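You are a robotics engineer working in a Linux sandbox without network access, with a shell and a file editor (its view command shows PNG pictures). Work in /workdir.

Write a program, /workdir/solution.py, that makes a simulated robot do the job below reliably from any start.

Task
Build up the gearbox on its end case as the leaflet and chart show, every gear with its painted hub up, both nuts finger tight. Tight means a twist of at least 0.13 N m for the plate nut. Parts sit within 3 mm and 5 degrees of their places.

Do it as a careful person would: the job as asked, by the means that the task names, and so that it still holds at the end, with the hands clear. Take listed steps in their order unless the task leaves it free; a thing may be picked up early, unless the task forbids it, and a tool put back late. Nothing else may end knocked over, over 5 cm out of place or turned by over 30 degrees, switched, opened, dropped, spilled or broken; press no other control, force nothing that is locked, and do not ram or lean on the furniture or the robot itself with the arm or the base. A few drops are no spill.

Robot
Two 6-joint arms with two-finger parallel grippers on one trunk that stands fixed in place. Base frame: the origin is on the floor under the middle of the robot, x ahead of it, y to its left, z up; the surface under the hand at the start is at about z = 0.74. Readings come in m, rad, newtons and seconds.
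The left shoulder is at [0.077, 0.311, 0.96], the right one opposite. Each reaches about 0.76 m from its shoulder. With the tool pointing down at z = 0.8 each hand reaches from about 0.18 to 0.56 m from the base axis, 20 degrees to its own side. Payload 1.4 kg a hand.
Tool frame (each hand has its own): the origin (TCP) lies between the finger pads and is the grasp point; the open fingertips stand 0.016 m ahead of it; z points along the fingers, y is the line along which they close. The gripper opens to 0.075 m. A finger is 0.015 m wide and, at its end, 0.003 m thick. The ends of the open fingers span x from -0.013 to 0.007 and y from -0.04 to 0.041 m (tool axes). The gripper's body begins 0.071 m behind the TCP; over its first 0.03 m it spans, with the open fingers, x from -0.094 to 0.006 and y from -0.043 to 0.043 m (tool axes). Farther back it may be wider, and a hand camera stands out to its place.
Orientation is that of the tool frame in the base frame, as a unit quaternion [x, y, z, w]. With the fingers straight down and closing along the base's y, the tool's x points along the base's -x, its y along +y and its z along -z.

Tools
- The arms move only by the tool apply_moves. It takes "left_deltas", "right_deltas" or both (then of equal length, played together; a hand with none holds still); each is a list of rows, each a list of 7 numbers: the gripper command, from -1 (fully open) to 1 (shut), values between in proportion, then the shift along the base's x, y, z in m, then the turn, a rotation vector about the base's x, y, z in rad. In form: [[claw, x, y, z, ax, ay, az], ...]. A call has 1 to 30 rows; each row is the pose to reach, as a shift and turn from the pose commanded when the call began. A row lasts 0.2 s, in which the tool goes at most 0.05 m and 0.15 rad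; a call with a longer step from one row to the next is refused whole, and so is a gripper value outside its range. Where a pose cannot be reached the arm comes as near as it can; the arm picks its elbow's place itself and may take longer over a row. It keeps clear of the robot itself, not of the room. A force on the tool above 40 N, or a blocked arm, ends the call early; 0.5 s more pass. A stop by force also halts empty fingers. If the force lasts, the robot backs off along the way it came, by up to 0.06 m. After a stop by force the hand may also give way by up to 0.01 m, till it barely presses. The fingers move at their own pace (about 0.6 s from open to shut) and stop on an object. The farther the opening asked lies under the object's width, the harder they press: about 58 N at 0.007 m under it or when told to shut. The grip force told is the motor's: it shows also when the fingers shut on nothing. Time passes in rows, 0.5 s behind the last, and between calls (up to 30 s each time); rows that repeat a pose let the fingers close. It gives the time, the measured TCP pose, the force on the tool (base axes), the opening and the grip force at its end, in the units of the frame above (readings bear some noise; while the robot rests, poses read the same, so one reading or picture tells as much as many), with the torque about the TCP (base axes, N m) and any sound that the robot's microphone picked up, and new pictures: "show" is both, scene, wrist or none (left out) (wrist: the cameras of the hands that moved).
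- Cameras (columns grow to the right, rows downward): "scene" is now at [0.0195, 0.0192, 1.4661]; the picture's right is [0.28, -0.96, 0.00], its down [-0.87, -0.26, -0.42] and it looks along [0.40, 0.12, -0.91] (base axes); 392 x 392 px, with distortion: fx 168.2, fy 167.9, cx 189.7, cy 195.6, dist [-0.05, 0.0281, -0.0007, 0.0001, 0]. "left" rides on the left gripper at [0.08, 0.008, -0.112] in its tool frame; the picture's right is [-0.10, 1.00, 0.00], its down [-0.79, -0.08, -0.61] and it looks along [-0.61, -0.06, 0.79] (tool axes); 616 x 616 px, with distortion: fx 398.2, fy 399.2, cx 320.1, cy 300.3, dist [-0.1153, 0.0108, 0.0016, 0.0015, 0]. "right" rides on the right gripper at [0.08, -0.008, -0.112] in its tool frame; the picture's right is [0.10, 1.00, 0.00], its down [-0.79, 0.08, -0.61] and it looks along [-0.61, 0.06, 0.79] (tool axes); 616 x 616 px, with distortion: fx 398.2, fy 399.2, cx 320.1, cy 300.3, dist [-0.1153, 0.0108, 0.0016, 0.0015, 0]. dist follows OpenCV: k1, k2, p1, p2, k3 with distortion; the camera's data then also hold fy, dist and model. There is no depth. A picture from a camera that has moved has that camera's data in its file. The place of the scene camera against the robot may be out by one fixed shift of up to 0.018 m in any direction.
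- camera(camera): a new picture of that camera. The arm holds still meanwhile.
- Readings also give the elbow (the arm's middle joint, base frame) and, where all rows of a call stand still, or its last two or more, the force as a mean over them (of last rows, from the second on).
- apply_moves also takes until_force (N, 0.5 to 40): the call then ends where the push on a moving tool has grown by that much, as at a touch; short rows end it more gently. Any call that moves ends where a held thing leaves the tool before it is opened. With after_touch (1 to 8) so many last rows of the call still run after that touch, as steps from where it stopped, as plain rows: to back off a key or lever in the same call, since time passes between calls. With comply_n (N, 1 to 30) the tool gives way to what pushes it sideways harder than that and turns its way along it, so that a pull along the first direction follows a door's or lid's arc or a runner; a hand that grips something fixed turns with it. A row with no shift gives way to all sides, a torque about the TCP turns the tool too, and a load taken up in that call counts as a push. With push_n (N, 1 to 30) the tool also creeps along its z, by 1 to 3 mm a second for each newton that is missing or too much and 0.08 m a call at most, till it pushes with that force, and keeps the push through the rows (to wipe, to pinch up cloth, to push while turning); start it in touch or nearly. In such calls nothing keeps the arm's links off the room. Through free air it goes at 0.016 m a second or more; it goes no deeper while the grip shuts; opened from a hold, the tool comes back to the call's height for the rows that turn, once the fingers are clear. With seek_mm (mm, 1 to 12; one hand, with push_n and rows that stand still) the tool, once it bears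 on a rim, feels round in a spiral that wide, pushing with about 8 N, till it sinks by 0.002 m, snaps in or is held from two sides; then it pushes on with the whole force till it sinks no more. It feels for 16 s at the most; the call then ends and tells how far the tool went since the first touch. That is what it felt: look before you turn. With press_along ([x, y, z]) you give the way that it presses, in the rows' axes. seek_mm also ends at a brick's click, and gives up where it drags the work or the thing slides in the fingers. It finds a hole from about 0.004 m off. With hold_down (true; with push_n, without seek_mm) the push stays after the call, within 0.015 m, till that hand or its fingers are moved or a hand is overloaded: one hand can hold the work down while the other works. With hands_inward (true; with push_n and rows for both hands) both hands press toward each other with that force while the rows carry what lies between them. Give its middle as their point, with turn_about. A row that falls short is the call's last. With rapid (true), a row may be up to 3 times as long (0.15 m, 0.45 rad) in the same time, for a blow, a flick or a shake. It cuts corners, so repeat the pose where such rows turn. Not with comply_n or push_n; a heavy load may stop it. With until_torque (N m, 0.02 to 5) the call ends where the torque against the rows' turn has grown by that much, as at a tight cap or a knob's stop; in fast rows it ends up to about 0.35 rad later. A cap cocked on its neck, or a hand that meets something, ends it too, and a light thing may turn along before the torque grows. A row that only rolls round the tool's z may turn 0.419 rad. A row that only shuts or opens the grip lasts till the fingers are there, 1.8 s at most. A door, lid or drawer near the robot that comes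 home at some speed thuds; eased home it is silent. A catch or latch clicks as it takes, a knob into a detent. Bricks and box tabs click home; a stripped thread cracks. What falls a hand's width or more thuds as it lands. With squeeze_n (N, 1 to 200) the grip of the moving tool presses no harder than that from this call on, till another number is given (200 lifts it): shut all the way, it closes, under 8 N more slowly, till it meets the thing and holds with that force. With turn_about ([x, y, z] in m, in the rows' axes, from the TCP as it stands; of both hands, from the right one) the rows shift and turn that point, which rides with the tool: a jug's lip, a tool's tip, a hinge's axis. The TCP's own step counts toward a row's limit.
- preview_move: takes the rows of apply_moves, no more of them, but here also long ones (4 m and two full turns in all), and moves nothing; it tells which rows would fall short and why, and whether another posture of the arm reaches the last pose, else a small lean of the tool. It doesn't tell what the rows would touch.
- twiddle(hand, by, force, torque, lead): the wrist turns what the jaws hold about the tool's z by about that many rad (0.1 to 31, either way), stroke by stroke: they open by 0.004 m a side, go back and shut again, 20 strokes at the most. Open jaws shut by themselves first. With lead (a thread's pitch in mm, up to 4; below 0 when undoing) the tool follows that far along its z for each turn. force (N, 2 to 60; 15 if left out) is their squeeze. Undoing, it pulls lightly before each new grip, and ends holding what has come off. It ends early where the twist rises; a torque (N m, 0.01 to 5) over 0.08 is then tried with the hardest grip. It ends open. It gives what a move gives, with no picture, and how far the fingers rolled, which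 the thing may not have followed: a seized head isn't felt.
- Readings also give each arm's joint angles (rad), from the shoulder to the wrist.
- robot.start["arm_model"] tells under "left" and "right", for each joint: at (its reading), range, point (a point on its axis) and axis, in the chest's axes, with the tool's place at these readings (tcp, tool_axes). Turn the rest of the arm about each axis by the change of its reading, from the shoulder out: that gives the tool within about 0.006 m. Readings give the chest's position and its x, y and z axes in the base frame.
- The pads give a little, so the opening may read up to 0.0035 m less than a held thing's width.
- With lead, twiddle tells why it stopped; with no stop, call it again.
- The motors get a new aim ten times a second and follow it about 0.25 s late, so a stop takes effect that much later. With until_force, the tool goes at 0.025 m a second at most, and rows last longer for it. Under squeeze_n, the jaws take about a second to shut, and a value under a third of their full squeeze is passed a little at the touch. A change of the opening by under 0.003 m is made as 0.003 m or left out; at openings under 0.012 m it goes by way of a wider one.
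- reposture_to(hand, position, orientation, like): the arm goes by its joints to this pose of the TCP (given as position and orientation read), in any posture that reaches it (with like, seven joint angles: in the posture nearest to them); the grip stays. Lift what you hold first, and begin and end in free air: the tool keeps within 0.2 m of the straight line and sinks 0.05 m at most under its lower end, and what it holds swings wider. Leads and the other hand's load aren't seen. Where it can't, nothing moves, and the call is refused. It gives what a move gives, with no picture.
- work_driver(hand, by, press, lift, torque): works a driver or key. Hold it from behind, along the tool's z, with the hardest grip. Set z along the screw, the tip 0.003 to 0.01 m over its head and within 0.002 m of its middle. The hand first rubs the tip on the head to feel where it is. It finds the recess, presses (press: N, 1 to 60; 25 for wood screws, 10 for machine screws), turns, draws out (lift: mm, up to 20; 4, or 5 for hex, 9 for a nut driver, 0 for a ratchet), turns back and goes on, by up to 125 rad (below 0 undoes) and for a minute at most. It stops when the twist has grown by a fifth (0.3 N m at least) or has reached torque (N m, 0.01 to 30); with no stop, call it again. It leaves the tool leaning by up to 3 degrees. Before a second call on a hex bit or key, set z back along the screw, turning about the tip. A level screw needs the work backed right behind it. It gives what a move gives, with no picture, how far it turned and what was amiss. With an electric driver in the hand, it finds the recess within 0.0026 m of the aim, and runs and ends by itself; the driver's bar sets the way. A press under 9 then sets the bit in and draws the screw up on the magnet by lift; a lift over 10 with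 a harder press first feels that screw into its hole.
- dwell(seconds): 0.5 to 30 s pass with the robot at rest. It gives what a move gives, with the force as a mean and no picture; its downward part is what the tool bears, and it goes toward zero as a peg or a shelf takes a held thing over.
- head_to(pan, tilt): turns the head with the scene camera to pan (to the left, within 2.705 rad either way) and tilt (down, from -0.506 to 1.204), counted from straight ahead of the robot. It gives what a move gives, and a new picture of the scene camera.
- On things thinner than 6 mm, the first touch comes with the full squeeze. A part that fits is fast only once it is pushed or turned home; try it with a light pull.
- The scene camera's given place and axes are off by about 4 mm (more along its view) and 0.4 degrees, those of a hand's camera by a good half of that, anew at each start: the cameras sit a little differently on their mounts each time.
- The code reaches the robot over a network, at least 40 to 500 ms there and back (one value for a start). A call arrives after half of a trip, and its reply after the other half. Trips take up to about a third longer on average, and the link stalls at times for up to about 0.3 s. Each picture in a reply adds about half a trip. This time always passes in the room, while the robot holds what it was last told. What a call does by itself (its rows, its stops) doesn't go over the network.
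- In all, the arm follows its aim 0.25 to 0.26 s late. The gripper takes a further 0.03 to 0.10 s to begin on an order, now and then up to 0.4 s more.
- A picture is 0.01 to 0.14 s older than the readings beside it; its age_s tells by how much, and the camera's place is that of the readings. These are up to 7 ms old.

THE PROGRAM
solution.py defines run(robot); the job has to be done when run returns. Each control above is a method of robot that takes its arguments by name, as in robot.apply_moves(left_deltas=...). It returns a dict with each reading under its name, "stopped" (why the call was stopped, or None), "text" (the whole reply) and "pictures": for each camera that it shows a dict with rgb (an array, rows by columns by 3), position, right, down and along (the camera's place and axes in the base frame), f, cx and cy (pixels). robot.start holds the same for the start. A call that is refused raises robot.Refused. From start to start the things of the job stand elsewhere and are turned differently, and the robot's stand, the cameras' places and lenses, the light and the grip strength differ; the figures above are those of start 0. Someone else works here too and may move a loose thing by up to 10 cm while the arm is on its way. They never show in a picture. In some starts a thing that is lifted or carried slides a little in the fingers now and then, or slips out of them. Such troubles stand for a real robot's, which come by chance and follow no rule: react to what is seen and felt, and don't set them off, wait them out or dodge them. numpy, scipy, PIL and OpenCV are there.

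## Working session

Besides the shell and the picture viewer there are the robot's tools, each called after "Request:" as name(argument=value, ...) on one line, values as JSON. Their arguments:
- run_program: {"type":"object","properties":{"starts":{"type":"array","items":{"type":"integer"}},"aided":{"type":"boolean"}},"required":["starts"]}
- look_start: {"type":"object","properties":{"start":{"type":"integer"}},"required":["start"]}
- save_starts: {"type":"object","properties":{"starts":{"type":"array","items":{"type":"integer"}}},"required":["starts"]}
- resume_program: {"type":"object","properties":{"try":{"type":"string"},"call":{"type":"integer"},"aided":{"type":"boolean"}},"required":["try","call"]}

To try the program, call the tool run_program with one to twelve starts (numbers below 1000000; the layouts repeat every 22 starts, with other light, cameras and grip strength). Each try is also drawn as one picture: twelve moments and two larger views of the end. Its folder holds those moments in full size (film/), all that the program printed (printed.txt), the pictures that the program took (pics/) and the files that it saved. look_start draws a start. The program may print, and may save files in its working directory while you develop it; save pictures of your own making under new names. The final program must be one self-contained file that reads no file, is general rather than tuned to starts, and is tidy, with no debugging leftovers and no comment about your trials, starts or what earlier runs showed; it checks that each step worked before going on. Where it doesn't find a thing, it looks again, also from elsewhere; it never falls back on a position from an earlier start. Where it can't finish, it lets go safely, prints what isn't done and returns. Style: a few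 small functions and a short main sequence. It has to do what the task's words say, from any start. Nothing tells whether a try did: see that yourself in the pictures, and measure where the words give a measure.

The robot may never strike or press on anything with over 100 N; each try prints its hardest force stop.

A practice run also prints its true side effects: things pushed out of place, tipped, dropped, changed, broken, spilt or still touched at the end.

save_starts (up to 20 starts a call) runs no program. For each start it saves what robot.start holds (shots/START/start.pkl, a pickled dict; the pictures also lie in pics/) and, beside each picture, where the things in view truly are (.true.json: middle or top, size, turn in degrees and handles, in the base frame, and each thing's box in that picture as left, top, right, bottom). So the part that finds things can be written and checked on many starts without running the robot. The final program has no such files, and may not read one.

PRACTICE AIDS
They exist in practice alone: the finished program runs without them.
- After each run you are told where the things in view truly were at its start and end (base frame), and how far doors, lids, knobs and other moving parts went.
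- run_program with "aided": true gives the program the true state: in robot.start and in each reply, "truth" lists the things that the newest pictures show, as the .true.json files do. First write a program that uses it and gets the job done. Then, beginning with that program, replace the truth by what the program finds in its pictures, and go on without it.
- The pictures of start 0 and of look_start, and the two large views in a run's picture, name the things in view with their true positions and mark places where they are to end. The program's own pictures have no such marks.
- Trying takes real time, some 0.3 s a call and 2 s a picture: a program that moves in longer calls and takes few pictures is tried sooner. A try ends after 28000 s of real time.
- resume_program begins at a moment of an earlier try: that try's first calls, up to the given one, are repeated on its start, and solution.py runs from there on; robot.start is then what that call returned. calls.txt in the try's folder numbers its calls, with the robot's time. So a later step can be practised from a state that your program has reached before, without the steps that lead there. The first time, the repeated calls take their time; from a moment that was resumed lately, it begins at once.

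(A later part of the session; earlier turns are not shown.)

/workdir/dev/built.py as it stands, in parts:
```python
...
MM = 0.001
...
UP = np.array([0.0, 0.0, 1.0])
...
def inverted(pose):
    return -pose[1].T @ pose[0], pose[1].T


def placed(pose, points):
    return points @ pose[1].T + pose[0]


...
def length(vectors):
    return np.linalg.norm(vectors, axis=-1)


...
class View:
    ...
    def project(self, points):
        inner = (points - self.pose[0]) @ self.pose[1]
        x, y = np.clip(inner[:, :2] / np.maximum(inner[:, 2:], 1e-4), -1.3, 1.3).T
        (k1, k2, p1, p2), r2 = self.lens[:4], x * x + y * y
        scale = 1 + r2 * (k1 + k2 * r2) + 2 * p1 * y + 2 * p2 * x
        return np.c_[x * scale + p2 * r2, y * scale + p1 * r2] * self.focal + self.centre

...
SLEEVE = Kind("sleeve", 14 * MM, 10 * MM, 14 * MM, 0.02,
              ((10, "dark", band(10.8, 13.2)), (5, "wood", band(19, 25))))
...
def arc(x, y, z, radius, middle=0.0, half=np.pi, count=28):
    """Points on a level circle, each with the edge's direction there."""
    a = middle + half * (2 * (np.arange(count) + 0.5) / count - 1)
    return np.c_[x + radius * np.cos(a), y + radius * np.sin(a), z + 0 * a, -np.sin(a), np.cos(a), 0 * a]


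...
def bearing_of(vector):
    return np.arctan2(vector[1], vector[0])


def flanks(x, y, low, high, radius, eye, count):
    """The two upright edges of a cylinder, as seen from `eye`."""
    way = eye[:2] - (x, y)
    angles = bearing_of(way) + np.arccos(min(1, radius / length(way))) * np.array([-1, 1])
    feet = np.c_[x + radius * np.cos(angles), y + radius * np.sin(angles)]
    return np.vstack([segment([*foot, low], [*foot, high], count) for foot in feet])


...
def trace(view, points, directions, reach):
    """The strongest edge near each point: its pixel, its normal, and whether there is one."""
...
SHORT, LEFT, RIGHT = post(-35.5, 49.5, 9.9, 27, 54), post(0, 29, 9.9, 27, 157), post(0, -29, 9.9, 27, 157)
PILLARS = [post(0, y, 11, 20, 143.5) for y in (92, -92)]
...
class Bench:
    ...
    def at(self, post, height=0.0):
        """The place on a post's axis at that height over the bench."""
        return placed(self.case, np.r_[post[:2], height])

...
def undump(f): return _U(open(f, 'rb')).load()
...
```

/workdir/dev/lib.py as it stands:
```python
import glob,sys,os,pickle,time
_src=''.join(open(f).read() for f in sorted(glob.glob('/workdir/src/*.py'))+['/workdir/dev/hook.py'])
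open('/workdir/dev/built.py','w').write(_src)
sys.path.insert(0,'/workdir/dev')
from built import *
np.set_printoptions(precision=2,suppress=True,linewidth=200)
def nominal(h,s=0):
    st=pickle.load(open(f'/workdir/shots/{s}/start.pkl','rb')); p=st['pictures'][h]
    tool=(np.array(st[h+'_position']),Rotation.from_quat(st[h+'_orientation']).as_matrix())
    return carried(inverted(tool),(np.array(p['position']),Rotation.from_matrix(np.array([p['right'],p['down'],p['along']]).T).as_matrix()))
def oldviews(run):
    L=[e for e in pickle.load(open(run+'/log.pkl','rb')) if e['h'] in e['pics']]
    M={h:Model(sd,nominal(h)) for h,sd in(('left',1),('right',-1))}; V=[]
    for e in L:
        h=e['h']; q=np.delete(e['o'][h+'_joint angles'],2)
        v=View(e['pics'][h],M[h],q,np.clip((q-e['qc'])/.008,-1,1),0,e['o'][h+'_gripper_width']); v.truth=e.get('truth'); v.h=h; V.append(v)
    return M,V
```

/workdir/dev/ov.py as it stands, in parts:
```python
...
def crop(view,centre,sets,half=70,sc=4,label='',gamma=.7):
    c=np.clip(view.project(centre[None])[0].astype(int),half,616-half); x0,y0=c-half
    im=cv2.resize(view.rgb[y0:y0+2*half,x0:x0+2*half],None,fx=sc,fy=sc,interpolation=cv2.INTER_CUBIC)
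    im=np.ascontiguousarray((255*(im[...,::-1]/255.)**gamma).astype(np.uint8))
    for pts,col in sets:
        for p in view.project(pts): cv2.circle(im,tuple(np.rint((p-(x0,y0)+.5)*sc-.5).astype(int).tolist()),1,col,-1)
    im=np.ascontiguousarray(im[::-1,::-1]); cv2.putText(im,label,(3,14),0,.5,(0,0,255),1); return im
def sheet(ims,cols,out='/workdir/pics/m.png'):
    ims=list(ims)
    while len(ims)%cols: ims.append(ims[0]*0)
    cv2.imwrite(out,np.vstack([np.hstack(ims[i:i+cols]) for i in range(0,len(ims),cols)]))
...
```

View /workdir/pics/m.png

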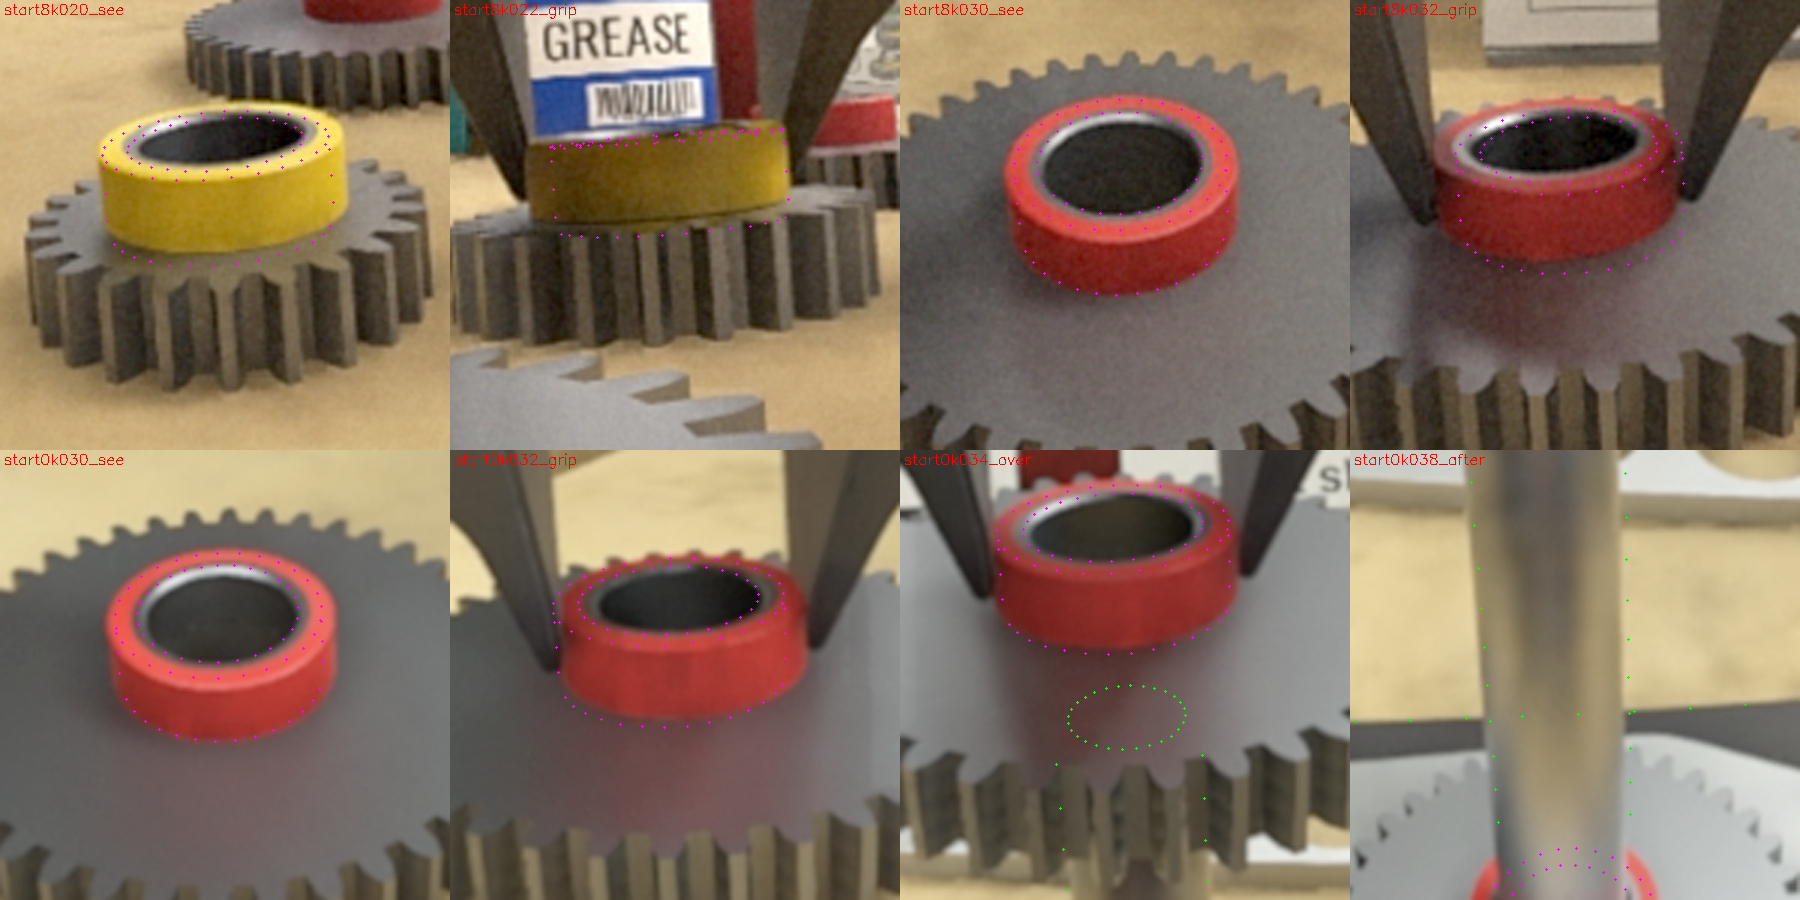

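```bash
cd /workdir && cat > dev/t19.py <<'E'
import sys; sys.path.insert(0,'/workdir/dev')
from ov import *
from scipy.optimize import least_squares
def fitdims(items,outline,p0,sig,free_xy=True,reaches=(5,3,2,1.5)):
    """items: (view,pose); outline(eye,p)"""
    p0=np.array(p0,float); n=len(p0); x=np.r_[p0,np.zeros(2*len(items))]
    def pose(x,k): return (items[k][1][0]+np.r_[x[n+2*k:n+2*k+2]*MM,0],items[k][1][1])
    for reach in reaches:
        F=[]
        for k,(v,_) in enumerate(items):
            P=pose(x,k); e=outline(placed(inverted(P),v.pose[0]),x[:n]*MM); F.append(trace(v,placed(P,e[:,:3]),e[:,3:]@P[1].T,reach))
        def res(x):
            r=[]
            for k,(v,_) in enumerate(items):
                P=pose(x,k); e=outline(placed(inverted(P),v.pose[0]),x[:n]*MM); at,nn,g=F[k]
                r.append((((v.project(placed(P,e[:,:3]))-at)*nn).sum(1))[g])
            return np.concatenate(r+[(x[:n]-p0)/sig,x[n:]/(5 if free_xy else .3)])
        s=least_squares(res,x,loss='cauchy',f_scale=reach/5,diff_step=None,max_nfev=8); x=s.x
    return x,[pose(x,k) for k in range(len(items))],(abs(s.fun)<.6).mean()
if __name__=='__main__':
    S=[undump(f) for f in sorted(glob.glob('runs/011_start*/k*_see.pkl'))]
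    G=[(v,p.pose) for v,p in S if 'gear' in p.kind.name and v.pose[1][2,2]<-.2]
    o=lambda eye,p:np.vstack([arc(0,0,p[0],p[1]),arc(0,0,p[0],p[2]),arc(0,0,p[3],p[1],bearing_of(eye),1.3,14),flanks(0,0,p[3],p[0],p[1],eye,4),arc(0,0,p[4],p[5],bearing_of(eye)+np.pi,1.2,14)])
    x,P,sh=fitdims(G,o,[20,15,12,10.5,19.2,10.25],1.); print('gear',x,sh)
    ims=[crop(v,p[0]+UP*.015,[(placed(p,o(placed(inverted(p),v.pose[0]),x[:6]*MM)[:,:3]),(255,0,255))],50,4) for (v,_),p in zip(G,P)]
    G=[(v,p.pose) for v,p in S if p.kind is SLEEVE]
    o=lambda eye,p:np.vstack([arc(0,0,p[0],p[1],bearing_of(eye)+np.pi,1.5,14),arc(0,0,p[0],p[2],bearing_of(eye),.9,14),arc(0,0,p[3],p[1],bearing_of(eye),1.3,14),flanks(0,0,0,p[0],p[1],eye,4),arc(0,0,p[3],p[4],bearing_of(eye)+np.pi,.8,14)])
    x,P,sh=fitdims(G,o,[10,14,11,0,10.25],1.,reaches=(9,5,3,2,1.5)); print('sleeve',x,sh)
    ims+=[crop(v,p[0]+UP*.005,[(placed(p,o(placed(inverted(p),v.pose[0]),x[:5]*MM)[:,:3]),(255,0,255))],50,4) for (v,_),p in zip(G,P)]
    for r in ('011_start0','011_start8'):
        arms,bench=undump(f'runs/{r}/k018_state.pkl'); V=[g.view for g in bench.grains]+[undump(f)[0] for f in glob.glob(f'runs/{r}/k*_over.pkl')]
        for v in V: v.clear[:]=1; v.clear[380:]=0; v.clear[:5]=0; v.clear[:,:5]=0; v.clear[:,-5:]=0
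        V=[v for v in V if length(v.pose[0]-bench.at(LEFT,.15))<.3]
        o=lambda eye,p:np.vstack([arc(0,y,p[0],p[1]) for y in(p[6],-p[6])]+[arc(0,y,p[2],p[3]) for y in(p[7],-p[7])]+[arc(0,y,p[4],p[5]) for y in(p[7],-p[7])]+[arc(p[8],p[9],p[10],p[1])])
        x,P,sh=fitdims([(v,bench.case) for v in V],o,[157,7.8,143.5,11,163,4,29,92,-35.5,49.5,54],2.,False); print(r,len(V),x[:11],sh)
        for v in V[-2:]: ims.append(crop(v,bench.at(PILLARS[0],.15),[(placed(bench.case,o(0,x[:11]*MM)[:,:3]),(255,0,255))],50,4))
    sheet(ims,5)
E
python dev/t19.py
```

```text
gear [19.94 15.34 11.97 11.65 19.13 10.21 -0.33 -0.68  0.26  0.05 -0.44 -0.17 -0.25 -0.03] 0.9169960474308301
sleeve [ 9.85 13.8  10.88  0.6  10.88  2.79 -0.93] 0.9850746268656716
011_start0 7 [156.76   7.95 142.78  10.01 162.74   3.99  28.98  91.98 -35.29  49.33  53.82] 0.9370629370629371
011_start8 7 [156.89   7.75 142.82   9.99 162.86   4.    28.95  91.97 -35.59  49.54  54.15] 0.8737997256515775
```

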